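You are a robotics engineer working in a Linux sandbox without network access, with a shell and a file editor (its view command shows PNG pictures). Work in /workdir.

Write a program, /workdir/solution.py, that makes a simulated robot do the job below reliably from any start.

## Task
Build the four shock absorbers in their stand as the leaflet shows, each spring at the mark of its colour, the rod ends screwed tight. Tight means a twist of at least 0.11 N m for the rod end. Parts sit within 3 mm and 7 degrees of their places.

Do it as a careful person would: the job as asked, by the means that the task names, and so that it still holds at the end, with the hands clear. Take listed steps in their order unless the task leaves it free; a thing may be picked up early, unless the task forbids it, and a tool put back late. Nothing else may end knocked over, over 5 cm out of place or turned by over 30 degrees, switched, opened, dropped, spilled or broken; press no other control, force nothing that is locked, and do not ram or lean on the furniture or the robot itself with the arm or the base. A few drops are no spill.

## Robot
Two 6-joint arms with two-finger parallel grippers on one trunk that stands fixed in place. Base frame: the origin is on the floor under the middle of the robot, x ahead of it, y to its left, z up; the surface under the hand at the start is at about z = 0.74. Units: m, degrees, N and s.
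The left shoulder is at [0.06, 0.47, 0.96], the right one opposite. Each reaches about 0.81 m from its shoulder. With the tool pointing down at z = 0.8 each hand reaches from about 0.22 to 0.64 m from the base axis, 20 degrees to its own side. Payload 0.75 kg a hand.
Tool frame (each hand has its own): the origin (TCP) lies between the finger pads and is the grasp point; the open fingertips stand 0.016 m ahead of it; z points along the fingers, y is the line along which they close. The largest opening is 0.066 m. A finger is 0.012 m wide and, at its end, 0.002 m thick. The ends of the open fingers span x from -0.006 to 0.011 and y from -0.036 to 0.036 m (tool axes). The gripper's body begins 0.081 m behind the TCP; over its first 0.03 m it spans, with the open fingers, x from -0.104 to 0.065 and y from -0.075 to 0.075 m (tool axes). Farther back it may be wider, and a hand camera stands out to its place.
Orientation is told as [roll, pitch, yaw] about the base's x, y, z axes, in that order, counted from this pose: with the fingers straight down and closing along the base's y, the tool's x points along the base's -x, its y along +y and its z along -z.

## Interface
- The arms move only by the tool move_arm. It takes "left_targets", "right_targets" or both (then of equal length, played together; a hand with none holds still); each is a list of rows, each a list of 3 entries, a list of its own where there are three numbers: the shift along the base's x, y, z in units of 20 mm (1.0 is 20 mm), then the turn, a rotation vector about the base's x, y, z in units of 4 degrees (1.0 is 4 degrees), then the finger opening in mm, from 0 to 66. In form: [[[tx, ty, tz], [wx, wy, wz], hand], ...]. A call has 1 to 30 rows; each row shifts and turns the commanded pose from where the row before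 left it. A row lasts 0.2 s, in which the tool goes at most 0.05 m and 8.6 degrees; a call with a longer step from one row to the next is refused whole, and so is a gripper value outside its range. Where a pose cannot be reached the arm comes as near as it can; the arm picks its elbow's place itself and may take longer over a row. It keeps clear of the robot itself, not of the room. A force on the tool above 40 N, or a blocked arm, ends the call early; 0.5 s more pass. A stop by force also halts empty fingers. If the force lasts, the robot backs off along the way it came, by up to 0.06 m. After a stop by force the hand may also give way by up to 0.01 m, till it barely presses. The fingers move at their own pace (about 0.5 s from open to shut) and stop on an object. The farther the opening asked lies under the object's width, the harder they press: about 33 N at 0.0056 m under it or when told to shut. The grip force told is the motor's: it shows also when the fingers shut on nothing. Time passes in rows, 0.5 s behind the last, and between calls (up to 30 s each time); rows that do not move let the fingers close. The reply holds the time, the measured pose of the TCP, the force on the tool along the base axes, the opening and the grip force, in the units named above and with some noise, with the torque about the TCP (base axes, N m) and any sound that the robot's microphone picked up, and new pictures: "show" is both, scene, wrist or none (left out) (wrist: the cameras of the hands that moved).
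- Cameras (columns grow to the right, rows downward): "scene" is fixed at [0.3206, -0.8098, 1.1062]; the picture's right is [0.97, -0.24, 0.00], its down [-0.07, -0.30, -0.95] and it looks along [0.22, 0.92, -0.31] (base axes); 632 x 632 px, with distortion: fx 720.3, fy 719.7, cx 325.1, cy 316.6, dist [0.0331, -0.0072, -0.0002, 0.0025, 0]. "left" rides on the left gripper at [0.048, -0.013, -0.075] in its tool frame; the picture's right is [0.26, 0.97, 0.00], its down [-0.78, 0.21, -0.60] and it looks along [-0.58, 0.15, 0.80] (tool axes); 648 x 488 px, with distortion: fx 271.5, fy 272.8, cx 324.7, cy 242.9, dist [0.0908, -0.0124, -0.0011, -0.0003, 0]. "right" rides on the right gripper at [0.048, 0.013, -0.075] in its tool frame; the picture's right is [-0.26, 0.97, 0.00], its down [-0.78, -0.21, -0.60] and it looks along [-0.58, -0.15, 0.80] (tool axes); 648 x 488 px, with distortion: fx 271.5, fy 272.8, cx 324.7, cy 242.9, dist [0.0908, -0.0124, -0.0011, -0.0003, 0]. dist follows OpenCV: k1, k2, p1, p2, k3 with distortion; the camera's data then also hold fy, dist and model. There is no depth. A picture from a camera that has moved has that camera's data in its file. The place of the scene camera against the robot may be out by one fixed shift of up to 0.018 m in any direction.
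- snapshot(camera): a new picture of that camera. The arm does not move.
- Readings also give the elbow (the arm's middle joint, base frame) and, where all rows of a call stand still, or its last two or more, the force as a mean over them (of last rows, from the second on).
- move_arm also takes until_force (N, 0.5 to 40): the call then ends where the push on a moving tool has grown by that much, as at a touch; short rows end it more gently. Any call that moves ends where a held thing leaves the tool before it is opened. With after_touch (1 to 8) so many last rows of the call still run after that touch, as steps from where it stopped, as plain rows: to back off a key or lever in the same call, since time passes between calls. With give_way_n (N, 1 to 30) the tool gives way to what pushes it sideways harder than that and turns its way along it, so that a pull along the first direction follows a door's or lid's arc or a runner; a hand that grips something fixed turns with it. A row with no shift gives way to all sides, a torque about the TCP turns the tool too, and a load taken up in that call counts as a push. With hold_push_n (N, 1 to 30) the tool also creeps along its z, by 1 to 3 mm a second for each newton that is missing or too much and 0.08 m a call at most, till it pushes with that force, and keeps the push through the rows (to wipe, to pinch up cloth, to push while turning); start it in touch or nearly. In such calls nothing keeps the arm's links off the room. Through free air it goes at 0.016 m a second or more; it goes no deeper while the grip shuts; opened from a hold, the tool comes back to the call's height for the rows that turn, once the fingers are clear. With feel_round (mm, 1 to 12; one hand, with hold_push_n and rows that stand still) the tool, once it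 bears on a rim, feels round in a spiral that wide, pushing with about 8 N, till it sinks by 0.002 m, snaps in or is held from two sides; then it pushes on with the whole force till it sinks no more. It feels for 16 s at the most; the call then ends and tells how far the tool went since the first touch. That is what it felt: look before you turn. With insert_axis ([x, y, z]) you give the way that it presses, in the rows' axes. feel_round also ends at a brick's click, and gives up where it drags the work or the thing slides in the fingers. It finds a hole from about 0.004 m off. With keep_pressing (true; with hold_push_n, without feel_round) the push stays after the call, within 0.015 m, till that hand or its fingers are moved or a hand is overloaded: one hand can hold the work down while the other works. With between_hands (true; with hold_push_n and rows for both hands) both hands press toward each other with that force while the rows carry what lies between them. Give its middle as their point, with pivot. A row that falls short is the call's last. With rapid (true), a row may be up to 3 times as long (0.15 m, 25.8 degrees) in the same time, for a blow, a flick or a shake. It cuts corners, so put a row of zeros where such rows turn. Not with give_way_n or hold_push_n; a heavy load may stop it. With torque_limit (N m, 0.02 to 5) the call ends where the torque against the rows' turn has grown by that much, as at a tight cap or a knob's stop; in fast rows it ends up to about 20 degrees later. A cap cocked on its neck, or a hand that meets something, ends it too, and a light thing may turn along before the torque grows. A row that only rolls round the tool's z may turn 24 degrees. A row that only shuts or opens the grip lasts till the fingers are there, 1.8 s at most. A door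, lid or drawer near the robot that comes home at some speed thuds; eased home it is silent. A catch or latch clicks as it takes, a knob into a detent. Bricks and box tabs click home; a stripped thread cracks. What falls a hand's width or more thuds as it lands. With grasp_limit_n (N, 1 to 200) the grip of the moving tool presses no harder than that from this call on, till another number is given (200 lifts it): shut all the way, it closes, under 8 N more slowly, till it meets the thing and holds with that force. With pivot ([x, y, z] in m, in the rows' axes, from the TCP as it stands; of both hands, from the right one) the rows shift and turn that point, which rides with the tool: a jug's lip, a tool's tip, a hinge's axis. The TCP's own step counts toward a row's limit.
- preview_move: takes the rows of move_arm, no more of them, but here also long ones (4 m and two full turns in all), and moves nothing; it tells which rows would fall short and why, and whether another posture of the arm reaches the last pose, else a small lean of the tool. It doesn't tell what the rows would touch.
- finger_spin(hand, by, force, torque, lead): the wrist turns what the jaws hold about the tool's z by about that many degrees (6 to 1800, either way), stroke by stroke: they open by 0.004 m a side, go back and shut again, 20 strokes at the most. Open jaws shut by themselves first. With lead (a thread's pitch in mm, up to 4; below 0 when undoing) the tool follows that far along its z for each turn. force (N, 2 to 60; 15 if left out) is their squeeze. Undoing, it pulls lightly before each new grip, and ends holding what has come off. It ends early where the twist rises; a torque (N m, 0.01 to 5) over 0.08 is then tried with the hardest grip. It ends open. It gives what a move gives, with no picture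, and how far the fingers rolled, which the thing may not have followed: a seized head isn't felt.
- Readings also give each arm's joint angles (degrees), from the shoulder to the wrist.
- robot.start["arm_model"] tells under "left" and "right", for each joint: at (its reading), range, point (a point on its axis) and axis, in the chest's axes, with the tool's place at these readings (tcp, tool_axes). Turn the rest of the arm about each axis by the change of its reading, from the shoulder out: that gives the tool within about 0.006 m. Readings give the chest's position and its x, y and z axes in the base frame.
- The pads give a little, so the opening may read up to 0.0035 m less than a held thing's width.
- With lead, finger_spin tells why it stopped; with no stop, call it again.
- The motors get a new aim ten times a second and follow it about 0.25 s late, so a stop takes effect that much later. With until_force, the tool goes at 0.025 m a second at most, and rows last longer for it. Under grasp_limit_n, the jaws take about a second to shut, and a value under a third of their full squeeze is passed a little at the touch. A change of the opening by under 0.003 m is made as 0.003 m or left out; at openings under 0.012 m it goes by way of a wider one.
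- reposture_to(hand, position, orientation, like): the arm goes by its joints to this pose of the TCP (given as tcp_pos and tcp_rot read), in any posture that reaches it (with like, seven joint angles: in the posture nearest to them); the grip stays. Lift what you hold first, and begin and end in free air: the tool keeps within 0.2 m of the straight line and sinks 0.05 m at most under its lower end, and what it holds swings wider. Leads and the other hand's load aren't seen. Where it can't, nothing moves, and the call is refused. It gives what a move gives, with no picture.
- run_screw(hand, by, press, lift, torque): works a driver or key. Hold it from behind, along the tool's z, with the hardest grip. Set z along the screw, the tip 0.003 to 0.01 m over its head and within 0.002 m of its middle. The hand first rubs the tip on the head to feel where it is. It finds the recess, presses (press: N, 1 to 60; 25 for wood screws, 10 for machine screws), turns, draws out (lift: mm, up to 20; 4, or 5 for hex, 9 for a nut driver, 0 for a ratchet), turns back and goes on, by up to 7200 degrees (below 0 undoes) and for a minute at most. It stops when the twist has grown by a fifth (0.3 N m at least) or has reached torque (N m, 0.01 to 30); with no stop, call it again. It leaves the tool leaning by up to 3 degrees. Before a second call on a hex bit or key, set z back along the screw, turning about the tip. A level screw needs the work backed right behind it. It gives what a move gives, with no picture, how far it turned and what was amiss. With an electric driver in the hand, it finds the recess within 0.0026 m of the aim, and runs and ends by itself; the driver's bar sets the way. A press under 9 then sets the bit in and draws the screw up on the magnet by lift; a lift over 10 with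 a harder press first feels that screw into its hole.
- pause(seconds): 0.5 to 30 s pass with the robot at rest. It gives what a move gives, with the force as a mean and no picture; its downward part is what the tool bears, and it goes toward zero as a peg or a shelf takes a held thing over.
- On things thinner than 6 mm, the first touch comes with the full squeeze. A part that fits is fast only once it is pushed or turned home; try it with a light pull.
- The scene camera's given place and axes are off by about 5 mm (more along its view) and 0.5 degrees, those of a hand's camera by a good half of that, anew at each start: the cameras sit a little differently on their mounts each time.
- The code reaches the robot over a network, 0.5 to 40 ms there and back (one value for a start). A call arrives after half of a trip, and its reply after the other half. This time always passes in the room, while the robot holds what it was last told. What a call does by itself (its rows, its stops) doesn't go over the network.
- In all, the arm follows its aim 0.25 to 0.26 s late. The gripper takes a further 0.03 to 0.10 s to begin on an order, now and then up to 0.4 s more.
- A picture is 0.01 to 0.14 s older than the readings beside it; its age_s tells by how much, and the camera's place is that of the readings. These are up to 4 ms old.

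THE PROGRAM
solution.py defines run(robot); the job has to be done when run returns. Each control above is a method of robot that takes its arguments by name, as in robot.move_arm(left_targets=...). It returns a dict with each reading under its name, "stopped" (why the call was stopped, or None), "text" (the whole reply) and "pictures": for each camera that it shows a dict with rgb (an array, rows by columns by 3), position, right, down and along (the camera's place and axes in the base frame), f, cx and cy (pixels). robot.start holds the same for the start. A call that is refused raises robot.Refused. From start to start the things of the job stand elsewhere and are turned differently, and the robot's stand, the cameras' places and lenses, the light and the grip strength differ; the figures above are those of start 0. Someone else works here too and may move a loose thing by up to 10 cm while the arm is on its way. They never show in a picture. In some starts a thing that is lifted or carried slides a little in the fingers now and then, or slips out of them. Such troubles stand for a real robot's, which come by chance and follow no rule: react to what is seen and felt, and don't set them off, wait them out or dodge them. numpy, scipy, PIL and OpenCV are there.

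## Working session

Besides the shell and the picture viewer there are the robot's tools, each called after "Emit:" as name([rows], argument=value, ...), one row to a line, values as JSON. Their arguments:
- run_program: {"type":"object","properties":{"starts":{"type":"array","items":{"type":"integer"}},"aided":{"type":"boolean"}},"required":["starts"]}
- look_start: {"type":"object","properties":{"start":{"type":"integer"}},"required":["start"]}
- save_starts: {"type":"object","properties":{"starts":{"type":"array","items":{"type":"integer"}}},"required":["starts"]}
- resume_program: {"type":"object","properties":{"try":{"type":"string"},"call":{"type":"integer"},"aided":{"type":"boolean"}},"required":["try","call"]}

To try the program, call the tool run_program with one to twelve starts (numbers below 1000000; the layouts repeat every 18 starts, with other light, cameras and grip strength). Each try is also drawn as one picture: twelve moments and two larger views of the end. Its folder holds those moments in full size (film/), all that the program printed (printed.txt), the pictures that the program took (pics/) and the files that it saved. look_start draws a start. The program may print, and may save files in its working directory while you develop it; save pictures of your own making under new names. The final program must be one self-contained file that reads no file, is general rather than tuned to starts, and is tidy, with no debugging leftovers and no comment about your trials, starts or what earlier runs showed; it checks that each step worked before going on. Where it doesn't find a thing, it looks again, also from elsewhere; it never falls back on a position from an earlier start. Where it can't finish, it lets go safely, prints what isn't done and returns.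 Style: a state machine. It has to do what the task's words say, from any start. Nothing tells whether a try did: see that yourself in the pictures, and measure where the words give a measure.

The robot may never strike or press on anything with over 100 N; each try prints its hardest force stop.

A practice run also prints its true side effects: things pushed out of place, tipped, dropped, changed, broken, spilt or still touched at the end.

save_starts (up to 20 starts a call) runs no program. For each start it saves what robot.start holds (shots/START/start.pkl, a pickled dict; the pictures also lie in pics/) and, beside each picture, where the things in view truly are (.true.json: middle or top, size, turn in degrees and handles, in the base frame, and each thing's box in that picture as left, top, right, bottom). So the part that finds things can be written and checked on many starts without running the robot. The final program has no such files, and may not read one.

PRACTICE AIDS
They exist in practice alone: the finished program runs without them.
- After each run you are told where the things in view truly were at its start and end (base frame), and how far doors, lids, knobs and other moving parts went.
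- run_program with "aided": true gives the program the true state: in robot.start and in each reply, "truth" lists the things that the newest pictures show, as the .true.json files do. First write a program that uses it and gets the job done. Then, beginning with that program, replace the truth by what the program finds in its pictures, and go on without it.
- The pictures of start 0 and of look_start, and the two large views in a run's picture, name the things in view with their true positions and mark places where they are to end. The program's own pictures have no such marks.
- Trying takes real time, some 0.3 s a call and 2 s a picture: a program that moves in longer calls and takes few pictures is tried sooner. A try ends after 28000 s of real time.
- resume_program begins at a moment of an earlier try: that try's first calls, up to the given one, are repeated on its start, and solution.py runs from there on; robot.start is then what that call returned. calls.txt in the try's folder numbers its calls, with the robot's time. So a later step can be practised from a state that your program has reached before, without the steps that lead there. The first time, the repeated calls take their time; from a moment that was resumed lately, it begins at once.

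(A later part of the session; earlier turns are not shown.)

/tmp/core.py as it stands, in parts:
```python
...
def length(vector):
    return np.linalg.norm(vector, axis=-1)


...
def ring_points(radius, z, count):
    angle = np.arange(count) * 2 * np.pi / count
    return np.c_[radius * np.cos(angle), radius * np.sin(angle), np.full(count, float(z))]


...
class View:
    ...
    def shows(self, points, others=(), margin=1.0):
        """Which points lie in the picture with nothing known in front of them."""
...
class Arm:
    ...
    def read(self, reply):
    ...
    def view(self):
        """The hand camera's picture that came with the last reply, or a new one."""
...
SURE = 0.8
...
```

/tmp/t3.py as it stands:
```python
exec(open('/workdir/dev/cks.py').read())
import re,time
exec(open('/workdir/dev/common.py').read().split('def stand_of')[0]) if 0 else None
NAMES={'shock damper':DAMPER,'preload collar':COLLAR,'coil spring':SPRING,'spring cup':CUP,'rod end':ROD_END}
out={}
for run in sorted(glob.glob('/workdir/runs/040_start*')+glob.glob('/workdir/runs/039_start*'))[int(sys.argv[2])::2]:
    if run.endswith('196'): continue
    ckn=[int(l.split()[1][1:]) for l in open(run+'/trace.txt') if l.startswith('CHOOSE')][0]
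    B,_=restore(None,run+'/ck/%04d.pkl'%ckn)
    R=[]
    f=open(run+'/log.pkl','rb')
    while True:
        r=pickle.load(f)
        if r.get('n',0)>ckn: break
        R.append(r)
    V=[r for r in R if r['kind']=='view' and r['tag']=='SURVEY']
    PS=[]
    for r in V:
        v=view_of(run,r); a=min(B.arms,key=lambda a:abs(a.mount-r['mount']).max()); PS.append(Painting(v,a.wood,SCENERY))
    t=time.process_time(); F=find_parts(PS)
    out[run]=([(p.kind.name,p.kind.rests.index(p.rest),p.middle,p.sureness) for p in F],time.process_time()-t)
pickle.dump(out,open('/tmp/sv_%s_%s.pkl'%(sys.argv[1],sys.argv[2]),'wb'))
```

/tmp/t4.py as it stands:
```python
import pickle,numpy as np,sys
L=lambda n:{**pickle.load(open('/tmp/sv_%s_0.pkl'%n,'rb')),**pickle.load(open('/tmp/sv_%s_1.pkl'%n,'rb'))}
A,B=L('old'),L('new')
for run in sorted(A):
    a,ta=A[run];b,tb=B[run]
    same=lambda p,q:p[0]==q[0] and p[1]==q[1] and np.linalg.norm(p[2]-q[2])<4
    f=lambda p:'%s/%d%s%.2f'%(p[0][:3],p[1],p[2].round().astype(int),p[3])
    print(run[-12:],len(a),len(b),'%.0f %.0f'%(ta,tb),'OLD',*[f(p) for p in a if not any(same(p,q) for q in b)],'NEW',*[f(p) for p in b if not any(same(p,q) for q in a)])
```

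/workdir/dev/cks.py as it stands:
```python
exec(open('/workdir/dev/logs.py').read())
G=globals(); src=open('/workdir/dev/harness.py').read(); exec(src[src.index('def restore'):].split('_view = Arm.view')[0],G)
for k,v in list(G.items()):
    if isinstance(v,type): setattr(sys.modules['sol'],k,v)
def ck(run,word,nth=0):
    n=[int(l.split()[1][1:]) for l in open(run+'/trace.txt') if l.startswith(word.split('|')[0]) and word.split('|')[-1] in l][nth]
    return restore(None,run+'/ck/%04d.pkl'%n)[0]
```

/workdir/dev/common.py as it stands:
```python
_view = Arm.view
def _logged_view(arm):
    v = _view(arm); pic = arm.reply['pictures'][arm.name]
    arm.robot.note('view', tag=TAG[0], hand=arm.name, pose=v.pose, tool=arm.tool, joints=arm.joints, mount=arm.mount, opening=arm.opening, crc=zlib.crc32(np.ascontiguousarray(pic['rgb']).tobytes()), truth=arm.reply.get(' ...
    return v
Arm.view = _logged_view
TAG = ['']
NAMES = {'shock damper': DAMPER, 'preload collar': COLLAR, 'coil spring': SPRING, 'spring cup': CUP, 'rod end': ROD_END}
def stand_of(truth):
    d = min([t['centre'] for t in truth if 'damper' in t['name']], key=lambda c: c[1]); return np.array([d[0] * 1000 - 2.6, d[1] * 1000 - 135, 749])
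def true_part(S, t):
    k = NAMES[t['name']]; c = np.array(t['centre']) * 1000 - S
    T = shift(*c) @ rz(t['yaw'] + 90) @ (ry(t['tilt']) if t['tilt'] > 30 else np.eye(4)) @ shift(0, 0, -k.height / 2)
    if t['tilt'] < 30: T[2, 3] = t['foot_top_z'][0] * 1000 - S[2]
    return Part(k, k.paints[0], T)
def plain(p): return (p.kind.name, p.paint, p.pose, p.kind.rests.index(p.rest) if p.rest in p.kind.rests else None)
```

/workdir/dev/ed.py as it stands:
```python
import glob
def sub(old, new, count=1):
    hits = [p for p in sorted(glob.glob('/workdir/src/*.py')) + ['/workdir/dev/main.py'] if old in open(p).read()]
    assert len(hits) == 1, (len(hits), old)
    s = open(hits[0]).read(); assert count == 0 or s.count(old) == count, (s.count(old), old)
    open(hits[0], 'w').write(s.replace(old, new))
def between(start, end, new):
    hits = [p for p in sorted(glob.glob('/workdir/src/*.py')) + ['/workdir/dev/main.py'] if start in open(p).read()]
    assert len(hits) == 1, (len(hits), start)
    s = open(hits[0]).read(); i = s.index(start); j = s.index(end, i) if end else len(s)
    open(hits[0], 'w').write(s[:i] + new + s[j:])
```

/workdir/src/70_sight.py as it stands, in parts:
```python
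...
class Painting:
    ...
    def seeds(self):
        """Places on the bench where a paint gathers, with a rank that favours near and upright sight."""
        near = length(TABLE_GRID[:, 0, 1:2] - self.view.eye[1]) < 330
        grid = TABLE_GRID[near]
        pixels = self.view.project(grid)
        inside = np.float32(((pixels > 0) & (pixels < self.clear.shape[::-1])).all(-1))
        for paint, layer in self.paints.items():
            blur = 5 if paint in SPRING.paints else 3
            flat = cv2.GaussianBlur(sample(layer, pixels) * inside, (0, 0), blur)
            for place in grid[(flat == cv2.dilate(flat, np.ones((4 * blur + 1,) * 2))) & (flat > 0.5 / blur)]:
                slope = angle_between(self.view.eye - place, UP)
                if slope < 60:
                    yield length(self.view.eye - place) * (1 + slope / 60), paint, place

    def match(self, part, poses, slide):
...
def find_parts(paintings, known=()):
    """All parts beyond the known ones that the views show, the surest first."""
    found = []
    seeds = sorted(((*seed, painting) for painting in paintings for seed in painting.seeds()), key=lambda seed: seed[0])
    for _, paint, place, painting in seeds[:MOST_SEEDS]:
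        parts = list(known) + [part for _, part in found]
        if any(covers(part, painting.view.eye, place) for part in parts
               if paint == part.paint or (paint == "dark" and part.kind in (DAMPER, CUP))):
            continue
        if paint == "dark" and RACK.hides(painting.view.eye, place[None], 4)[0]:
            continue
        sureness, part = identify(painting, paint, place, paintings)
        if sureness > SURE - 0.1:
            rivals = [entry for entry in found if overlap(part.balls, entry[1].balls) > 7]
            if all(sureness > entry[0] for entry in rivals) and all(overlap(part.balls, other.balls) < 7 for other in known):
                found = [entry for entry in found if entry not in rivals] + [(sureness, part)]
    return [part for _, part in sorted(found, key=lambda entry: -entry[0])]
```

View /tmp/a.png

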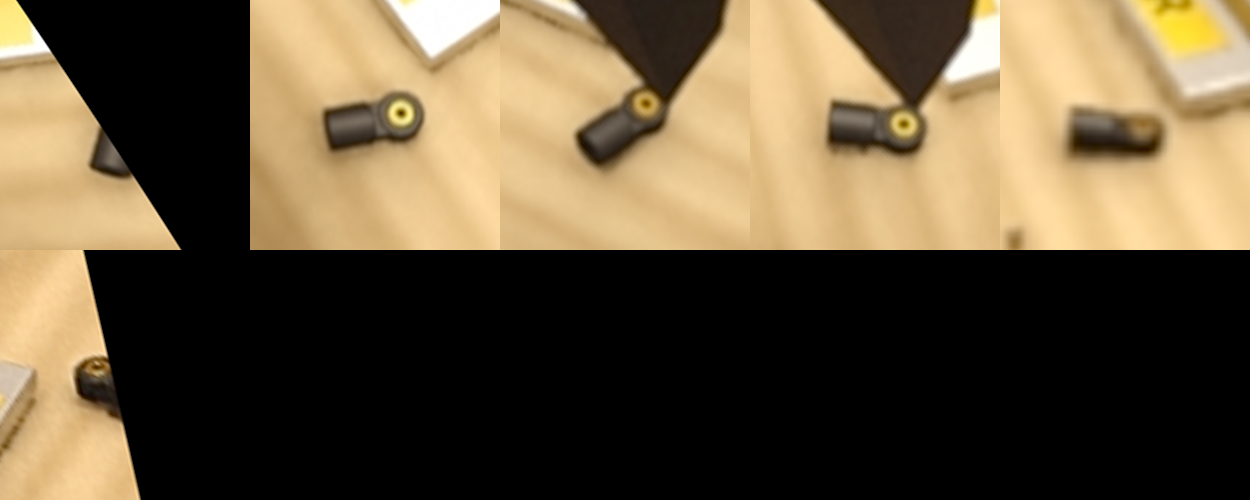

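```bash
cd /workdir && export OMP_NUM_THREADS=1 OPENBLAS_NUM_THREADS=1 && python - <<'E'
exec(open('/workdir/dev/ed.py').read())
sub('''with a rank that favours near and upright sight."""''','''with a rank that favours near, upright and clear sight."""''')
sub('''                    yield length(self.view.eye - place) * (1 + slope / 60), paint, place
''','''                    hidden = 1 - self.view.shows(place + ring_points(5 * blur, 0, 8)).mean()
                    yield length(self.view.eye - place) * (1 + slope / 60) * (1 + 4 * hidden), paint, place
''')
sub('''        parts = list(known) + [part for _, part in found]
''','''        parts = list(known) + [part for sureness, part in found if sureness > SURE]
''')
E
python /tmp/t3.py new 0 & python /tmp/t3.py new 1; wait; python /tmp/t4.py
```

```text
039_start182 20 20 11 16 OLD NEW
039_start184 21 21 11 22 OLD NEW
039_start185 20 20 13 17 OLD NEW
039_start186 20 20 17 21 OLD cup/1[  41 -341    2]0.80 NEW cup/0[  41 -340   -2]0.92
039_start188 20 20 11 14 OLD NEW
039_start189 20 20 11 11 OLD NEW
039_start191 20 20 19 27 OLD NEW
039_start192 20 20 13 16 OLD NEW
039_start194 20 20 10 8 OLD NEW
039_start195 20 20 14 18 OLD spr/1[  67 -239   11]0.85 cup/1[-74  46  11]0.81 NEW spr/0[  48 -242   29]0.94 cup/0[-73  46   7]0.90
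039_start197 20 20 13 10 OLD NEW
040_start360 20 20 12 16 OLD NEW
040_start361 20 20 10 12 OLD NEW
040_start362 20 20 14 14 OLD NEW
040_start363 21 21 13 17 OLD NEW
040_start365 20 20 13 14 OLD col/1[ 82 243  12]0.90 NEW col/0[ 86 247   5]1.01
040_start367 21 21 16 14 OLD rod/2[ -63 -165    6]0.76 rod/0[-133 -141   12]0.75 NEW rod/1[ -63 -165    5]0.93 rod/1[-134 -142    5]0.89
040_start368 23 23 15 21 OLD col/1[ 73 -14  12]0.94 NEW col/0[79 -8  5]1.00
040_start370 20 20 17 23 OLD NEW
040_start371 20 20 15 16 OLD NEW
040_start373 20 21 15 13 OLD col/1[ 83 -16  12]0.87 NEW col/0[ 87 -23   5]1.01 rod/2[-36 190   6]0.70
040_start374 20 20 12 8 OLD spr/1[  50 -135   12]0.78 NEW spr/0[  41 -133   29]0.93
040_start376 20 20 16 25 OLD cup/1[-30 184  11]0.71 NEW dam/0[-39 183  17]0.85
```

```bash
cd /workdir && cat src/10_geometry.py src/30_arm.py
```

```text
"""Build four shock absorbers in their stand.

Lengths are in mm, angles in degrees, poses are 4 x 4 matrices. The world frame sits on the board under
the middle of the stand: z up, y along the row of slots toward the red mark.
"""
import collections
import contextlib
import copy
import enum
import itertools

import cv2
import numpy as np
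from scipy.spatial import ConvexHull
from scipy.spatial.transform import Rotation

cv2.setNumThreads(1)
UP = np.array([0.0, 0.0, 1.0])


# ---------------------------------------------------------------- geometry

def spin(axis, degrees):
    """Turn about the x, y or z axis (0, 1, 2); takes arrays of angles too."""
    angle = np.radians(np.asarray(degrees, float))
    pose = np.tile(np.eye(4), angle.shape + (1, 1))
    i, j = (axis + 1) % 3, (axis + 2) % 3
    pose[..., i, i] = pose[..., j, j] = np.cos(angle)
    pose[..., j, i] = np.sin(angle)
    pose[..., i, j] = -np.sin(angle)
    return pose


def rx(degrees):
    return spin(0, degrees)


def ry(degrees):
    return spin(1, degrees)


def rz(degrees):
    return spin(2, degrees)


def shift(x, y, z):
    pose = np.eye(4)
    pose[:3, 3] = x, y, z
    return pose


def raised(pose, height):
    return shift(0, 0, height) @ pose


def inverse(pose):
    return np.linalg.inv(pose)


def carry(pose, points):
    """Points of a frame, given in that frame's parent."""
    return np.asarray(points, float) @ np.swapaxes(pose[..., :3, :3], -1, -2) + (
        pose[..., None, :3, 3] if pose.ndim > 2 else pose[:3, 3])


def twist(vector):
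    """Pose from a shift and a rotation vector."""
    pose = shift(*vector[:3])
    pose[:3, :3] = cv2.Rodrigues(np.radians(np.asarray(vector[3:], float)))[0]
    return pose


def untwist(pose):
    turn = Rotation.from_matrix(pose[..., :3, :3].reshape(-1, 3, 3)).as_rotvec(degrees=True)
    return np.concatenate([pose[..., :3, 3], turn.reshape(pose.shape[:-2] + (3,))], -1)


def nudged(pose, vector):
    """The pose shifted, and turned about its own origin, along its parent's axes."""
    moved = twist(np.r_[0, 0, 0, vector[3:]]) @ pose
    moved[:3, 3] = pose[:3, 3] + vector[:3]
    return moved


def gap(start, end):
    """The vector that nudges one pose into the other."""
    vector = untwist(end @ inverse(start))
    vector[..., :3] = end[..., :3, 3] - start[..., :3, 3]
    return vector


def length(vector):
    return np.linalg.norm(vector, axis=-1)


def unit(vector):
    return vector / np.maximum(length(vector), 1e-12)[..., None]


def angle_between(a, b):
    return np.degrees(np.arccos(np.clip((unit(a) * unit(b)).sum(-1), -1, 1)))


def yaw_of(vector):
    return np.degrees(np.arctan2(vector[1], vector[0]))


def box_corners(xs, ys, zs):
    return np.array(list(itertools.product(xs, ys, zs)), float)


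def ring_points(radius, z, count):
    angle = np.arange(count) * 2 * np.pi / count
    return np.c_[radius * np.cos(angle), radius * np.sin(angle), np.full(count, float(z))]


class Solid:
    """A convex body, kept as the planes of its faces."""

    def __init__(self, corners, planes=None):
        self.corners = np.asarray(corners, float)
        self.planes = np.unique(ConvexHull(corners).equations.round(6), axis=0) if planes is None else planes

    def at(self, pose):
        return Solid(carry(pose, self.corners), self.planes @ inverse(pose))

    def distance(self, points):
        """Distance from the nearest face's plane; negative inside."""
        return (points @ self.planes[:, :3].T + self.planes[:, 3]).max(-1)

    def hides(self, eye, points, margin):
        """Which lines of sight pass through the body grown by the margin."""
        room = margin - (self.planes[:, :3] @ eye + self.planes[:, 3])
        rate = (points - eye) @ self.planes[:, :3].T
        reach = room / np.where(abs(rate) < 1e-9, 1e-9, rate)
        enter = np.where(rate < 0, reach, 0).max(-1)
        leave = np.where(rate >= 0, reach, 1).min(-1)
        return np.maximum(enter, 0) < np.minimum(leave, 1)


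def box(xs, ys, zs):
    return Solid(box_corners(xs, ys, zs))


def drum(radius, low, high, sides=16):
    return Solid(np.vstack([ring_points(radius, low, sides), ring_points(radius, high, sides)]))


# ---------------------------------------------------------------- arms

SHOULDER = (60.0, 470.0, 960.0)
ELBOW = (59.5, 0.0, 300.0)
FOREARM, HAND = 300.0, 199.7
JOINT_LOW = np.array([-170.0, -95, 30, -168, 10, -170])
JOINT_HIGH = np.array([170.0, 67.5, 170, 168, 120, 170])
COMMAND_LOW = np.array([-174.0, -103, 16, -174, 3, -174])
COMMAND_HIGH = np.array([174.0, 69.5, 177, 174, 125, 174])
SAG = np.array([0, 1.25, 1.1, 6.0, 7.0, 0])
FRICTION = np.array([0.12, 0.8, 0.46, 0.2, 0.26, 0.15])
RUN_UP = np.array([0.3, 0.9, 0.5, 0.45, 0.45, 0.4])
ROW_SHIFT, ROW_TURN, ROW_ROLL, CALL_ROWS = 45.0, 8.0, 23.0, 30
WIDEST = 66.0
NOMINAL_MOUNT = np.array([[-0.2560, -0.7756, -0.5770, 48.3], [0.9667, -0.2055, -0.1527, 12.8],
                          [-0.0005, -0.5969, 0.8023, -74.7], [0, 0, 0, 1]])
FINGER_TIP = 15.9
PAD_POINT = (4.0, 0.0, 12.0)
FINGER_BLADE = Solid([(-0.7, 0, FINGER_TIP), (9.5, 0, FINGER_TIP), (-0.7, 2, FINGER_TIP), (9.5, 2, FINGER_TIP),
                      (15.4, 2.5, -15), (15.4, 15.1, -15), (-13, 15, -15), (-28, 6, -58), (-28, 24, -58),
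                      (24, 5, -58), (24, 24, -58)])
FINGER_KNUCKLE = drum(10.5, 6.3, 28.5, 12).at(shift(16.2, 0, -48) @ rx(-90))
FINGER_ROOT = box((-20, 20), (12, 45), (-62, -54))
MIRROR = np.diag([1.0, -1, 1, 1])
HAND_BODY = [box((-32, 30), (-75, 75), (-100, -60)), box((28, 66), (-25, 25), (-97, -75)),
             Solid([(x, y, z) for x, z in ((-100, -98), (-110, -120), (-65, -139), (-30, -135), (-30, -115))
                    for y in (-25, 25)]), box((-36, 36), (-38, 38), (-225, -100))]
TRUNK_EDGE = np.array([174.0, 840.0])


def finger_solids(opening):
    return [solid.at(side @ shift(0, opening / 2, 0))
            for side in (np.eye(4), MIRROR) for solid in (FINGER_BLADE, FINGER_KNUCKLE, FINGER_ROOT)]


HAND_POINTS = np.vstack([(solid.corners[:, None] + solid.corners).reshape(-1, 3) / 2 for solid in HAND_BODY]
                        + [solid.corners for solid in finger_solids(WIDEST)[::3]])
HAND_POINTS = np.unique(HAND_POINTS, axis=0)


def finger_outline(opening):
    half = Outline.join([
        Outline.line((-0.72, 0.08, FINGER_TIP), (-20.8, 5.55, -40), 26, (-1, -1, 0), LIGHTER),
        Outline.line((0.5, 0.08, FINGER_TIP), (8.5, 0.08, FINGER_TIP), 7, (0, -1, 0.5), LIGHTER),
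        Outline.line((9.5, 0.58, FINGER_TIP), (15.4, 15.1, -15), 18, (1, 0.5, 1), LIGHTER)]).at(shift(0, opening / 2, 0))
    return Outline.join([half, half.at(MIRROR)])


def links(sign, joints):
    """Frames of the shoulder, the elbow, the wrist and the tool in the base frame."""
    q = np.moveaxis(np.asarray(joints, float), -1, 0)
    shoulder = shift(SHOULDER[0], -sign * SHOULDER[1], SHOULDER[2]) @ rz(sign * q[0]) @ ry(q[1])
    elbow = shoulder @ shift(*ELBOW) @ ry(q[2])
    wrist = elbow @ shift(0, 0, FOREARM) @ rz(sign * q[3]) @ ry(q[4])
    return shoulder, elbow, wrist, wrist @ rz(sign * q[5]) @ shift(0, 0, HAND)


def joints_for(sign, tool):
    """Joint angles, elbow up and wrist bent forward, for tool poses in the base frame; NaN out of reach."""
    wrist = tool[..., :3, 3] - HAND * tool[..., :3, 2] - [SHOULDER[0], -sign * SHOULDER[1], SHOULDER[2]]
    upper, crank = np.hypot(ELBOW[0], ELBOW[2]), np.arctan2(ELBOW[0], ELBOW[2])
    cosine = (length(wrist) ** 2 - upper ** 2 - FOREARM ** 2) / (2 * upper * FOREARM)
    bend = np.arccos(np.where(abs(cosine) <= 1, cosine, np.nan))
    waist = np.degrees(np.arctan2(wrist[..., 1], wrist[..., 0]))
    lift = np.degrees(np.arctan2(length(wrist[..., :2]), wrist[..., 2]) - crank
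                      - np.arctan2(FOREARM * np.sin(bend), upper + FOREARM * cosine))
    elbow = np.degrees(bend + crank)
    rest = ry(-lift - elbow) @ rz(-waist) @ tool
    return np.stack([sign * waist, lift, elbow, sign * np.degrees(np.arctan2(rest[..., 1, 2], rest[..., 0, 2])),
                     np.degrees(np.arccos(np.clip(rest[..., 2, 2], -1, 1))),
                     sign * np.degrees(np.arctan2(rest[..., 2, 1], -rest[..., 2, 0]))], -1)


def weight_levers(sign, joints):
    """Lever of the arm's own weight on each joint, in m of the hand's weight."""
    shoulder, elbow, wrist, tool = links(sign, joints)
    s, e, w = shoulder[..., :3, 3], elbow[..., :3, 3], wrist[..., :3, 3]
    hand, fore, upper = w + 90 * tool[..., :3, 2], (e + w) / 2, (s + e) / 2

    def lever(point, origin, axis):
        return (np.cross(point - origin, -UP) * axis).sum(-1) / 1000

    pitch = shoulder[..., :3, 1]
    none = np.zeros(s.shape[:-1])
    return np.stack([none, lever(hand, s, pitch) + 0.9 * lever(fore, s, pitch) + 0.8 * lever(upper, s, pitch),
                     lever(hand, e, pitch) + 0.9 * lever(fore, e, pitch), sign * lever(hand, w, elbow[..., :3, 2]),
                     lever(hand, w, wrist[..., :3, 1]), none], -1)


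def hanging(heading, tilt, roll=0):
    """Tool orientation with the fingers tilted from straight down toward the heading."""
    return rz(heading) @ ry(180 - np.asarray(tilt)) @ rz(roll)


class Calibration:
    """Where the tool truly is for given joint readings, learnt from the camera's views of the stand.

    The unknowns are the joints' offsets, their give under the arm's weight, the base's place and the tool's.
    """
    DOUBT = np.array([1.5, 1.5, 1.5, 4, 4, 3] + [0.01, 1.5, 1.5, 4, 4, 0.01]
                     + [40, 40, 3, 0.15, 0.15, 1.5] + [1.5, 1.5, 2.5, 0.3, 0.3, 0.3])

    def __init__(self, sign, base):
        self.sign, self.base = sign, base
        self.values = np.zeros(len(self.DOUBT))
        self.sightings = []

    @property
    def shoulder(self):
        return (twist(self.values[12:18]) @ self.base @ links(self.sign, np.zeros(6))[0])[:3, 3]

    def tool(self, joints, values=None):
        values = self.values if values is None else values
        true = joints + values[:6] + values[6:12] * weight_levers(self.sign, joints)
        return twist(values[12:18]) @ self.base @ links(self.sign, true)[3] @ twist(values[18:])

    def joints(self, tool):
        values = self.values
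        true = joints_for(self.sign, inverse(twist(values[12:18]) @ self.base) @ tool @ inverse(twist(values[18:])))
        read = true - values[:6]
        for _ in range(2):
            read = true - values[:6] - values[6:12] * weight_levers(self.sign, read)
        return read

    def reframe(self, change):
        """Carry all that is known over into a new world frame."""
        place = twist(self.values[12:18])
        self.base = inverse(place) @ change @ place @ self.base
        self.sightings = [(joints, change @ tool, spread) for joints, tool, spread in self.sightings]

    def learn(self, joints, tool, spread):
        """Add a measured tool pose; sightings from postures like this one count the most."""
        self.sightings = self.sightings[:8] + self.sightings[8:][-30:] + [(joints, tool, spread)]
        postures, tools, spreads = (np.array(column) for column in zip(*self.sightings))
        far = 1 - np.exp(-length((postures - joints) * [1, 1, 1, 0.4, 0.4, 0.4]) / 25)
        slack = (0.15 + 0.55 * far)[:, None] * [1, 1, 1, 0.3, 0.3, 0.3]
        whiten = np.linalg.inv(np.linalg.cholesky(spreads + slack[:, None] ** 2 * np.eye(6)))

        def misses(values):
            return (whiten @ gap(self.tool(postures, values), tools)[..., None])[..., 0]

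        for step in range(3 if len(postures) < 8 else 1):
            miss = misses(self.values)
            trust = np.repeat(1 / (1 + (length(miss) / 6) ** 2), 6) if len(postures) > 3 else np.ones(miss.size)
            slopes = np.stack([(miss - misses(self.values + 0.01 * e)).ravel() / 0.01
                               for e in np.eye(len(self.values))], 1)
            weight = slopes.T @ (slopes * trust[:, None]) + np.diag(self.DOUBT ** -2.0)
            self.values = self.values + np.linalg.solve(
                weight, slopes.T @ (miss.ravel() * trust) - self.values / self.DOUBT ** 2)


class Blocked(Exception):
    """The robot ended a move early."""


class Arm:
    """One arm, moved in the world frame with the lag of its joints made good."""

    def __init__(self, robot, name, base):
        self.robot, self.name = robot, name
        self.sign = 1 if name == "right" else -1
        self.model = Calibration(self.sign, base)
        self.mount = NOMINAL_MOUNT if self.sign > 0 else MIRROR @ NOMINAL_MOUNT @ np.diag([-1.0, 1, 1, 1])
        self.mount_found = False
        self.trim = np.zeros((2, 6))
        self.asked = WIDEST
        self.wood = None
        self.read(robot.start)
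        self.command = self.joints.copy()

    def read(self, reply):
        self.reply = reply
        pose = shift(*np.array(reply[self.name + "_tcp_pos"]) * 1000)
        pose[:3, :3] = Rotation.from_euler("xyz", reply[self.name + "_tcp_rot"], degrees=True).as_matrix()
        self.joints = joints_for(self.sign, pose @ ry(180))
        if np.isnan(self.joints).any():
            self.joints = np.delete(reply[self.name + "_joint angles"], 2)
        self.opening = reply[self.name + "_grip_width"] * 1000
        self.torque = -np.dot(reply[self.name + "_moment"], (pose @ ry(180))[:3, 2])

    @property
    def tool(self):
        return self.model.tool(self.joints)

    def can_reach(self, joints):
        return ((joints > JOINT_LOW) & (joints < JOINT_HIGH)).all(-1)

    def trunk_room(self, joints):
        """Room to spare between the hand and the robot's own cross bar."""
        points = carry(links(self.sign, joints)[3], HAND_POINTS)
        return length(np.maximum(points[..., ::2] - TRUNK_EDGE, 0)).min(-1) - 14

    def reposture(self, joints):
        """Go by the robot's own planner, after which the commanded pose is known exactly."""
        pose = links(self.sign, joints)[3] @ ry(180)
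        angles = Rotation.from_matrix(pose[:3, :3]).as_euler("xyz", degrees=True)
        self.read(self.robot.reposture_to(hand=self.name, position=(pose[:3, 3] / 1000).tolist(),
                                          orientation=angles.tolist(), like=np.insert(joints, 2, 0).tolist()))
        self.command = np.array(joints, float)

    def resync(self, command):
        """State the command anew, since the robot's own may have drifted from the sum of the rows."""
        with contextlib.suppress(self.robot.Refused):
            self.reposture(np.clip(command, COMMAND_LOW, COMMAND_HIGH))

    def lag(self, joints, way):
        """How far the command has to lead a joint that is moving the given way."""
        return way * FRICTION - SAG * weight_levers(self.sign, joints) + np.where(way > 0, *self.trim)

    def resting_command(self, joints):
        """The command in the middle of the joints' friction, at which the arm does not creep."""
        return joints + (self.lag(joints, 1) + self.lag(joints, -1)) / 2

    def follow(self, path, rest=0, picture=False, gain=0.4, **options):
        """Lead the joints along a path, one row to each of its points."""
        commands, reached, lead = [self.command], self.joints.copy(), self.command - self.joints
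        way = np.zeros(6)
        for joints in path:
            moving = abs(joints - reached) > 0.02
            way = np.where(moving, np.sign(joints - reached), way)
            reached = np.where(moving, joints, reached)
            commands.append(reached + np.where(way == 0, lead, self.lag(reached, way)))
        commands[1:] = np.clip(commands[1:], COMMAND_LOW, COMMAND_HIGH)
        self.play(np.array(commands), rest, picture, **options)
        surprise = (self.command - self.joints - self.lag(self.joints, way)) * abs(way)
        surprise /= max(1.0, abs(surprise).max() / 0.8)
        self.trim = np.clip(self.trim + gain * surprise * np.where([way > 0, way < 0], 1, 0.6), -0.8, 0.8)

    def play(self, commands, rest, picture=False, **options):
        """Send commanded joint angles as rows, split where a row would be too long."""
        poses = links(self.sign, commands)[3]
        steps = gap(poses[:-1], poses[1:]) if len(poses) > 1 else np.zeros((0, 6))
        rows = []
        for step in steps:
            pieces = int(max(length(step[:3]) / 49.5, length(step[3:]) / 8.5)) + 1
            rows += [[(step[:3] / pieces / 20).tolist(), (step[3:] / pieces / 4).tolist(), self.asked]] * pieces
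        rows += [[[0, 0, 0], [0, 0, 0], self.asked]] * rest
        self.command = commands[-1]
        if len(steps):
            options.setdefault("give_way_n", 30)
        self.send(rows, picture, **options)

    def send(self, rows, picture=False, **options):
        for first in range(0, len(rows), CALL_ROWS):
            if picture and first + CALL_ROWS >= len(rows):
                options["show"] = "wrist"
            self.read(self.robot.move_arm(**{self.name + "_targets": rows[first:first + CALL_ROWS]}, **options))
            if self.reply["stopped"]:
                self.command = self.joints + self.lag(self.joints, np.ones(6)) - FRICTION
                raise Blocked(self.reply["stopped"])
            if self.name + " hand out of reach" in self.reply["text"]:
                self.command = self.joints + self.lag(self.joints, np.ones(6)) - FRICTION
                raise Blocked("out of reach")

    def paced(self, path, fastest=1.0):
        """A finely divided joint path resampled to rows that start and end gently."""
        poses = links(self.sign, path)[3]
        steps = gap(poses[:-1], poses[1:])
        cost = np.maximum.reduce([length(steps[:, :3]) / ROW_SHIFT, length(steps[:, 3:]) / ROW_TURN,
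                                  abs(np.diff(path, axis=0)).max(1) / 12]) / fastest
        clock = np.r_[0, np.cumsum(cost + 1e-9)]
        rows = np.r_[0.45, np.ones(max(int(np.ceil(clock[-1] - 1.2)), 0)), 0.55, 0.2]
        ticks = np.cumsum(rows) / rows.sum() * clock[-1]
        return np.stack([np.interp(ticks, clock, column) for column in path.T], 1)

    def straight(self, goal, start=None):
        """Joint path that takes the tool straight to a pose."""
        start = self.tool if start is None else start
        vector = gap(start, goal)
        count = int(max(length(vector[:3]) / 5, length(vector[3:]) / 2)) + 2
        return self.model.joints(np.array([nudged(start, vector * t) for t in np.linspace(0, 1, count)]))

    def slide(self, goal, speed=15.0, **options):
        """Move the tool straight to a pose, by about so many mm a row."""
        path = self.straight(goal)
        if np.isnan(path).any():
            raise Blocked("out of reach")
        self.follow(self.paced(path, speed / ROW_SHIFT), **options)

    def land(self, goal, point=(0, 0, 0), tolerance=0.4):
        """Put a point of the tool where it is in the goal pose.

        Every try ends with each joint moving as it will in a descent, so that its friction repeats itself.
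        """
        joints = self.model.joints(goal)
        way = np.where(self.model.joints(raised(goal, -5)) > joints, 1.0, -1.0)
        if np.isnan(joints).any():
            raise Blocked("out of reach")
        for attempt in range(6):
            if attempt % 3 == 0:
                self.resync(self.command)
            self.follow([joints - way * RUN_UP * share for share in (1, 1, 0.4, 0.1, 0)], rest=1, gain=0.7 if attempt else 0.9)
            error = carry(self.tool, point) - carry(goal, point)
            if length(error[:2]) < tolerance * (1 + 0.25 * attempt) and abs(error[2]) < 1.2 + 0.4 * attempt:
                return
        if length(error * [1, 1, 0.4]) > 2:
            raise Blocked("the hand does not get to its place")

    def sink(self, depth, speed=2.0, **options):
        """Go straight down with the joints' lag left as it is; gives how far the tool really went."""
        start = self.tool
        rows = int(np.ceil(abs(depth) / speed))
        path = self.model.joints(np.array([raised(start, -step) for step in np.linspace(0, depth, rows + 1)]))
        if np.isnan(path).any():
            raise Blocked("out of reach")
        self.play(np.clip(self.command + path - path[0], COMMAND_LOW, COMMAND_HIGH), 1, **options)
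        return start[2, 3] - self.tool[2, 3]

    def descend(self, goal, rise, point=PAD_POINT):
        """Come straight down on a pose from so far above it, and stay there."""
        for tolerance in (2.7, 3.3, 4.5):
            self.slide(raised(goal, rise + 2), 12)
            self.land(raised(goal, rise), point, 0.5)
            for _ in range(3):
                left = self.tool[2, 3] - goal[2, 3]
                if left < 0.7 or self.sink(left, 3) < 0.2 * left:
                    break
            self.relax()
            error = carry(self.tool, point) - carry(goal, point)
            if max(0.9 * length(error[:2]), abs(error[2])) < tolerance:
                return
        raise Blocked("the hand does not get to its place")

    def relax(self):
        self.play(np.array([self.command, self.resting_command(self.joints)]), 0)

    def roll(self, degrees, rest=0):
        """Turn the last joint alone, clockwise as the tool looks."""
        count = int(abs(degrees) / ROW_ROLL) + 1
        turn = links(self.sign, self.command)[3][:3, 2] * degrees / count / 4
        self.command = self.command + np.r_[np.zeros(5), self.sign * degrees]
        self.send([[[0, 0, 0], turn.tolist(), self.asked]] * count + [[[0, 0, 0], [0, 0, 0], self.asked]] * rest,
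                  give_way_n=30)

    def grip(self, opening, force=None):
        self.asked = float(np.clip(opening, 0, WIDEST))
        options = {"grasp_limit_n": force} if force else {}
        self.play(self.command[None], 1, **options)

    def view(self):
        """The hand camera's picture that came with the last reply, or a new one."""
        picture = (self.reply.get("pictures") or {}).get(self.name)
        if picture is None:
            self.play(self.command[None], 1, True)
            picture = self.reply["pictures"][self.name]
        tool = self.tool
        return View(picture, tool @ self.mount, [solid.at(tool) for solid in finger_solids(self.opening)])

    def find_mount(self):
        """Measure where the camera sits on the hand by the outline of the open fingers, unless that is known."""
        if self.mount_found:
            return
        outline, own = finger_outline(self.opening), self.view()
        colours = own.rgb
        own.pose, own.screens, own.rgb = self.mount, [], 60 * np.log(colours + 20)

        def visible(pose):
            placed = outline.at(pose @ shift(*-self.mount[:3, 3]))
            return placed[own.shows(placed.points)]

        fit = fit_outline(own, visible, Fit(shift(*self.mount[:3, 3]), [4, 4, 4, 0.3, 0.3, 0.3]), (24, 20, 12, 6, 3), 8)
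        own.rgb = colours
        fit = fit_outline(own, visible, Fit(fit.pose, [2, 2, 2, 0.3, 0.3, 0.3]), (2, 2))
        if fit.found > 50:
            self.mount, self.mount_found = inverse(fit.pose @ shift(*-self.mount[:3, 3])) @ self.mount, True
```

```bash
cd /workdir && cat src/60_plan.py src/65_moves.py
```

```text
# ---------------------------------------------------------------- planning

PARKED = np.array([-10.0, 0, 95, 0, 80, 0])
BODY_MARGIN = 5.0
AMPLE = 20.0
OVER_PARTS = 72.0
TURNS = np.arange(0, 360, 7.5)
NO_BALLS = np.zeros((0, 4))


def clearance(tools, opening, balls, load=NO_BALLS, tip_allowance=0.0):
    """Room to spare for the hand, and for balls that ride with it, at each of the tool poses."""
    shape = tools.shape[:-2]
    tools = tools.reshape(-1, 4, 4)
    bodies = [(solid, 0.0) for solid in finger_solids(opening)] + [(solid, BODY_MARGIN) for solid in HAND_BODY]
    room = np.full(len(tools), AMPLE)
    backward = inverse(tools)
    for solid, margin in bodies:
        corners = carry(tools, solid.corners)
        above = corners[..., 2] - ground_at(corners, 3)
        above = np.where((solid.corners[:, 2] > 0) & (above > 0), above + tip_allowance, above)
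        before = np.minimum(LEAFLET.distance(corners), TOY.distance(corners))
        room = np.minimum(room, np.minimum(above, before).min(-1) - margin)
        low, high = corners.min(1) - AMPLE - margin, corners.max(1) + AMPLE + margin
        which, ball = np.nonzero((balls[:, 2] + balls[:, 3] > low[:, 2:]) & (room > 0)[:, None])
        near = np.maximum(low[which] - balls[ball, :3], balls[ball, :3] - high[which]).max(1) < balls[ball, 3]
        which, ball = which[near], ball[near]
        local = carry(backward[which], balls[ball, None, :3])[:, 0]
        np.minimum.at(room, which, solid.distance(local) - balls[ball, 3] - margin)
    for point, radius in zip(load[:, :3], load[:, 3]):
        places = carry(tools, point[None])
        room = np.minimum.reduce([room, (length(places - balls[:, :3]) - balls[:, 3]).min(1) - radius,
                                  (places[..., 2] - ground_at(places))[:, 0] - radius])
    return room.reshape(shape)


def joint_comfort(joints):
    """Zero for a posture well inside the arm's range, rising toward its ends, infinite outside."""
    inside = np.minimum(joints - JOINT_LOW, JOINT_HIGH - joints)
    cost = (np.clip(1 - inside / [20, 8, 22, 20, 12, 15], 0, 1) ** 2 * [1, 2, 4, 1, 3, 1]).sum(-1)
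    return np.where((inside > [0, 0.5, 3, 3, 2, 3]).all(-1), cost, np.inf)


def rate_poses(arm, tools, rises, opening, balls):
    """Cost of tool poses that are approached from straight above; infinite where that can't be done."""
    stack = np.array([raised(tools, rise) for rise in rises])
    joints = arm.model.joints(stack)
    cost = joint_comfort(joints).max(0)
    cost[(abs(np.diff(joints, axis=0)) > 45).any((0, -1)) | (tools[..., 2, 2] > -0.15)] = np.inf
    room = np.full(cost.shape, AMPLE)
    for poses, postures in zip(stack, joints):
        usable = np.isfinite(cost) & (room > 0.5)
        room[usable] = np.minimum.reduce([room[usable], clearance(poses[usable], opening, balls, tip_allowance=AMPLE),
                                          arm.trunk_room(postures[usable]) + 2])
    return cost + np.where(room > 0.5, 6 * np.exp(-np.maximum(room, 0) / 4), np.inf)


def climb(arm, joints, balls, load):
    """Joint path straight up from a posture, till the hand and its load would pass over the parts round about."""
    tool = arm.model.tool(joints)
    lowest = balls_at(tool, np.vstack([load, [(4, 0, FINGER_TIP, 5)]])) @ [0, 0, 1, -1]
    near = length(balls[:, :2] - carry(tool, PAD_POINT)[:2]) < 30
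    level = (balls[near] @ [0, 0, 1, 1] + 5).max(initial=OVER_PARTS)
    path = arm.model.joints(np.array([raised(tool, rise) for rise in np.arange(0, max(level - lowest.min(), 1), 4)]))
    fine = arm.can_reach(path) & (abs(np.diff(path, axis=0, prepend=path[:1])).max(1) < 15)
    return np.vstack([joints, path[1:][np.logical_and.accumulate(fine[1:])]])


def route(arm, start, goal, balls, load):
    """Joint path between postures, arched high enough to pass over everything; None if there is none."""
    time = np.linspace(0, 1, 49)[:, None]
    arch = np.sin(np.pi / 2 * np.clip(np.minimum(time, 1 - time) / 0.35, 0, 1))
    best = (-np.inf, None)
    for lift, fold in ((0, 0), (4, 0), (9, 0), (15, 0), (14, 14), (23, 0), (25, 20), (34, 0), (40, 25)):
        share = time ** 2 * (3 - 2 * time) if lift else time
        path = start + share * (goal - start) + arch * [0, -lift, fold, 0, 0, 0]
        room = np.minimum(clearance(arm.model.tool(path), max(arm.opening, arm.asked), balls, load), arm.trunk_room(path) + 12)
        ramps = [min(end, 10) - 1.5 + np.cumsum(np.r_[0, length(np.diff(links(arm.sign, way)[3][:, :3, 3], axis=0))]) / 6
                 for end, way in ((room[0], path), (room[-1], path[::-1]))]
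        spare = (room - np.minimum(np.minimum(ramps[0], ramps[1][::-1]), 16)).min()
        if spare >= 0:
            return path
        if room.min() > 0 and spare > best[0]:
            best = (spare, path)
    return best[1]


CELLS = box_corners(np.arange(-220, 181, 20), np.arange(-590, 591, 20), [5])
CELLS = CELLS[np.all([solid.distance(CELLS) > 8 for solid in (STAND_PLATE, TOY, LEAFLET)], 0)]


def overlooks(arm, scenery):
    """Postures with the camera above the bench, the camera's place in each, and how well it sees each cell."""
    eyes = box_corners(np.arange(-170, 111, 70), arm.sign * np.arange(75, -500, -60), [245])
    turned = np.concatenate([hanging(arm.sign * heading, tilt, np.arange(-90, 91, 45))
                             for heading, tilt in ((40, 0), (40, 18), (0, 22), (80, 22), (40, 36))])
    tools = np.tile(turned, (len(eyes), 1, 1, 1))
    tools[..., :3, 3] = eyes[:, None] - turned[:, :3, :3] @ arm.mount[:3, 3]
    joints = arm.model.joints(tools)
    which, turn = np.nonzero(joint_comfort(joints) < 1)
    ticks = np.linspace(-1.2, 1.2, 97)
    ways = box_corners(ticks, ticks, [1])
    free = (abs(ways[:, :2]) < [1.02, 0.78]).all(1)
    for solid in finger_solids(WIDEST):
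        free &= ~solid.hides(arm.mount[:3, 3], carry(arm.mount, 300 * ways), 5)
    local = carry(inverse(tools[which, turn] @ arm.mount), CELLS)
    index = np.clip((local[..., :2] / np.maximum(local[..., 2:], 1) + 1.2) * 40 + 0.5, 0, 96).astype(int)
    quality = np.array([np.clip((58 - angle_between(eye - CELLS, UP)) / 16, 0, 1)
                        * ~np.any([solid.hides(eye, CELLS, 5) for solid in scenery], 0) for eye in eyes])
    return joints[which, turn], eyes[which], quality[which] * free.reshape(97, 97)[index[..., 0], index[..., 1]]


def stand_view(arm, heading=30, tilt=25, roll=0, distance=260):
    """A posture in which the camera sees the stand from so far, clear of the fingers even when they are shut."""
    tool = hanging(arm.sign * heading, tilt, arm.sign * roll)
    tool[:3, 3] = -tool[:3, :3] @ (arm.mount[:3, 3] + distance * unit(np.array([-0.25, -0.1 * arm.sign, 1])))
    return arm.model.joints(tool)


def row_view(arm):
    """The posture in which the camera sees the whole row of shock absorbers between the open fingers."""
    tool = hanging(arm.sign * 30, 2)
    tool[:3, 3] = (-178, -arm.sign * 80, 215) - tool[:3, :3] @ arm.mount[:3, 3]
    return arm.model.joints(tool)


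def plan_views(arms, wanted, least, balls, scenery, used):
    """Arms and postures that see the cells as often as wanted, and how often they do.

    A view has to add least cells; used holds the camera's places so far, which are not taken twice.
    """
    options = [overlooks(arm, scenery) for arm in arms]
    owners = [arm for arm, option in zip(arms, options) for _ in option[0]]
    postures, eyes, quality = (np.concatenate(column) for column in zip(*options))
    usable = np.array([tuple(eye) not in used for eye in eyes])
    chosen, seen = [], np.zeros(len(CELLS))
    while True:
        gain = np.minimum(quality, np.maximum(wanted - seen, 0)).sum(1) * usable
        best = np.argmax(gain * (1 - abs(postures[:, 5]) / 900))
        if gain[best] < least:
            break
        arm, usable[best] = owners[best], False
        if min(clearance(arm.model.tool(postures[best]), WIDEST, balls), arm.trunk_room(postures[best]) + 8) > 15:
            chosen.append(best)
            seen += quality[best]
            usable &= (eyes != eyes[best]).any(1)
            used.add(tuple(eyes[best]))
    views = []
    for arm in sorted(arms, key=lambda arm: -abs(arm.joints - PARKED).max()):
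        own, last = [index for index in chosen if owners[index] is arm], arm.joints
        while own:
            nearest = min(own, key=lambda index: abs(postures[index] - last).max())
            own.remove(nearest)
            last = postures[nearest]
            views.append((arm, last))
    return views, seen


# ---------------------------------------------------------------- moves of parts

HOVER = 35.0
ENTRY_ROOM = 9.0
PICK_RISES = (0, 15, HOVER)
PICK_GAPS = ((16.0, 0.0), (8.0, 2.5))
RELEASE_GAP = 9.0
REGRASP = 4.0
SPOTS = box_corners(np.arange(-160, 121, 10), np.arange(-270, 271, 10), [0])
BETWEEN_ARMS = (-90, 0, 0)
OUT_OF_THE_WAY = ((-70, 230, 0), (-30, -210, 0))


def free_spots(balls, near, count):
    """Places on the board, well apart and near a point, with room to set a part down."""
    spots = SPOTS[length(SPOTS - near) < 125]
    room = (length(spots[:, None, :2] - balls[:, :2]) - balls[:, 3]).min(1)
    chosen = []
    for index in np.argsort(0.15 * length(spots - near) - np.minimum(room, 55)):
        if room[index] > 26 and all(length(spots[index] - spot) > 45 for spot in chosen):
            chosen.append(spots[index])
    return chosen[:count]


def poor_sight(arm, tools, kind):
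    """Cost of the camera's line of sight: a damper is best measured from the side, the others from above."""
    sight = carry(tools, [PAD_POINT]) - carry(tools, [arm.mount[:3, 3]])
    slope = angle_between(sight[..., 0, :], -UP)
    return np.maximum(75 - slope, 0) / 5 if kind is DAMPER else np.minimum(slope / 45, 1.5) ** 2


class Stop:
    """Poses in which a part may be left, and what it costs to go on from each; rest is None in the stand."""

    def __init__(self, poses, rises, rest=None, onward=0.0):
        self.poses, self.rises, self.rest, self.onward = poses, rises, rest, np.full(len(poses), onward)

    def rate(self, arm, kind, holds, balls):
        """Cost of reaching each pose with each hold; where the fingers touch the board first, the part falls a little."""
        tools, opening = self.poses[:, None] @ holds, kind.width + RELEASE_GAP
        if not self.rest:
            return rate_poses(arm, tools, self.rises, opening, balls) + poor_sight(arm, tools, kind)
        tips = box_corners(PAD[:2, 0], (-opening / 2 - 2, opening / 2 + 2), [FINGER_TIP])
        fall = np.clip(TIP_ROOM - carry(tools, tips)[..., 2].min(-1), 0, 5)
        tools[..., 2, 3] += fall
        return rate_poses(arm, tools, self.rises, opening, balls) + 2 * fall


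def slot_stop(kind, slot):
    turns = np.array([0.0, 180]) if kind is DAMPER else TURNS
    top = BLOCK_TOP if kind is DAMPER else SHOCK_TOP
    return Stop(shift(0, slot, kind.seat) @ rz(turns), np.linspace(0, top + ENTRY_ROOM - kind.seat, 4))


def bench_stops(rests, spots, onward):
    return [Stop(shift(*spot) @ rz(TURNS[::2]) @ rest.pose, PICK_RISES, rest, onward) for rest in rests for spot in spots]


def with_regrasps(arms, kind, last, rests, balls, penalty):
    """The stop in the stand, and stops on the board valued by the best way on from them."""
    stops = bench_stops(rests, free_spots(balls, BETWEEN_ARMS, 4), np.inf)
    holds = np.concatenate([rest.holds for rest in rests])
    owners = [rest for rest in rests for _ in rest.holds]
    tables = [[stop.rate(arm, kind, holds, balls) for stop in [last] + stops] for arm in arms]
    for _ in rests:
        onwards = [np.min([(cost + stop.onward[:, None]).min(0) for cost, stop in zip(table, [last] + stops)], 0)
                   for table in tables]
        for index, stop in enumerate(stops, 1):
            own = [owner is stop.rest for owner in owners]
            best = np.min([(table[index] + onward)[:, own].min(1) for table, onward in zip(tables, onwards)], 0)
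            best = np.full(len(best), best.min()) if stop.rest.round else np.maximum.reduce(
                [best, np.minimum(np.roll(best, 1), best + 2), np.minimum(np.roll(best, -1), best + 2)])
            stop.onward = best + penalty + (0 if stop.rest.standing else 2)
    return [last] + [stop for stop in stops if np.isfinite(stop.onward).any()]


class Move:
    """An arm takes a part by a grasp and leaves it in a goal pose at one of the stops.

    The hold is the tool's pose in the part's frame.
    """

    def __init__(self, cost, arm=None, part=None, stops=(), grasp=None, hold=None, opening=None, stop=None, goal=None):
        self.cost, self.arm, self.part, self.stops = cost, arm, part, stops
        self.grasp, self.hold, self.opening, self.stop, self.goal = grasp, hold, opening, stop, goal
        self.mishaps = 0


def departure(keep, tools):
    """Cost of giving up a planned tool pose for these."""
    return 0 if keep is None else np.minimum(length(gap(keep, tools)[..., 3:]) / 5, 3)


def best_stops(arm, kind, holds, stops, balls, keep=None):
    """For each hold the least cost of leaving the part somewhere, with the stop and the pose."""
    costs = np.concatenate([stop.rate(arm, kind, holds, balls) + stop.onward[:, None]
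                            + departure(keep, stop.poses[:, None] @ holds) for stop in stops])
    choices = [(stop, pose) for stop in stops for pose in stop.poses]
    return costs.min(0), [choices[index] for index in costs.argmin(0)]


def pick_costs(arm, part, grasps, balls):
    return np.array([rate_poses(arm, grasps, PICK_RISES, part.kind.width + room, balls) + extra
                     for room, extra in PICK_GAPS]) + 8 * abs(grasps[..., 2, 1])


def best_move(arms, part, stops, balls, keep=None):
    """The cheapest move of a resting part to one of the stops; a grasp like the one to keep is favoured."""
    best = Move(np.inf)
    for arm, side in itertools.product(arms, part.sides):
        grasps = side.grasps(TURNS)
        costs = pick_costs(arm, part, grasps, balls) + departure(keep, grasps)
        usable = np.nonzero(np.isfinite(costs).any((0, 1)))[0]
        if not len(usable) or not stops:
            continue
        holds = inverse(side.pose) @ grasps[0, usable]
        onward, choices = best_stops(arm, part.kind, holds, stops, balls)
        costs = costs[..., usable] + onward
        room, turn, lean = np.unravel_index(np.argmin(costs), costs.shape)
        if costs.min() < best.cost:
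            best = Move(costs.min(), arm, part, stops, grasps[turn, usable[lean]], holds[lean],
                        part.kind.width + PICK_GAPS[room][0], *choices[lean])
    return best


def ease_of_taking(arms, part, balls):
    return min(pick_costs(arm, part, side.grasps(TURNS[::2]), balls).min() for arm in arms for side in part.sides)


def next_move(arms, parts, slot, obstacles, penalty):
    """The best move that brings one of the parts into the slot, or on its way there."""
    kind = parts[0].kind
    last = slot_stop(kind, slot)
    penalty += 20 * (kind is DAMPER)
    for rests in ([], kind.rests[:1], kind.rests)[:len(kind.rests) + 1]:
        stops = with_regrasps(arms, kind, last, rests, obstacles(), penalty) if rests else [last]
        move = min((best_move(arms, part, stops, obstacles(part)) for part in parts), key=lambda move: move.cost)
        if move.cost < penalty + (14 if rests else 2):
            break
    return move


def move_aside(arms, part, obstacles, keep_free=NO_BALLS):
    """The best move that leaves a part out of the way and within easy reach, upright if it can be."""
    balls = np.vstack([obstacles(part), keep_free])
    spots = [spot for near in OUT_OF_THE_WAY for spot in free_spots(balls, near, 3)]
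    stops = bench_stops(part.kind.rests[:1], spots, 0.0) + bench_stops([part.rest], spots, REGRASP)
    return best_move(arms, part, stops, obstacles(part))
```

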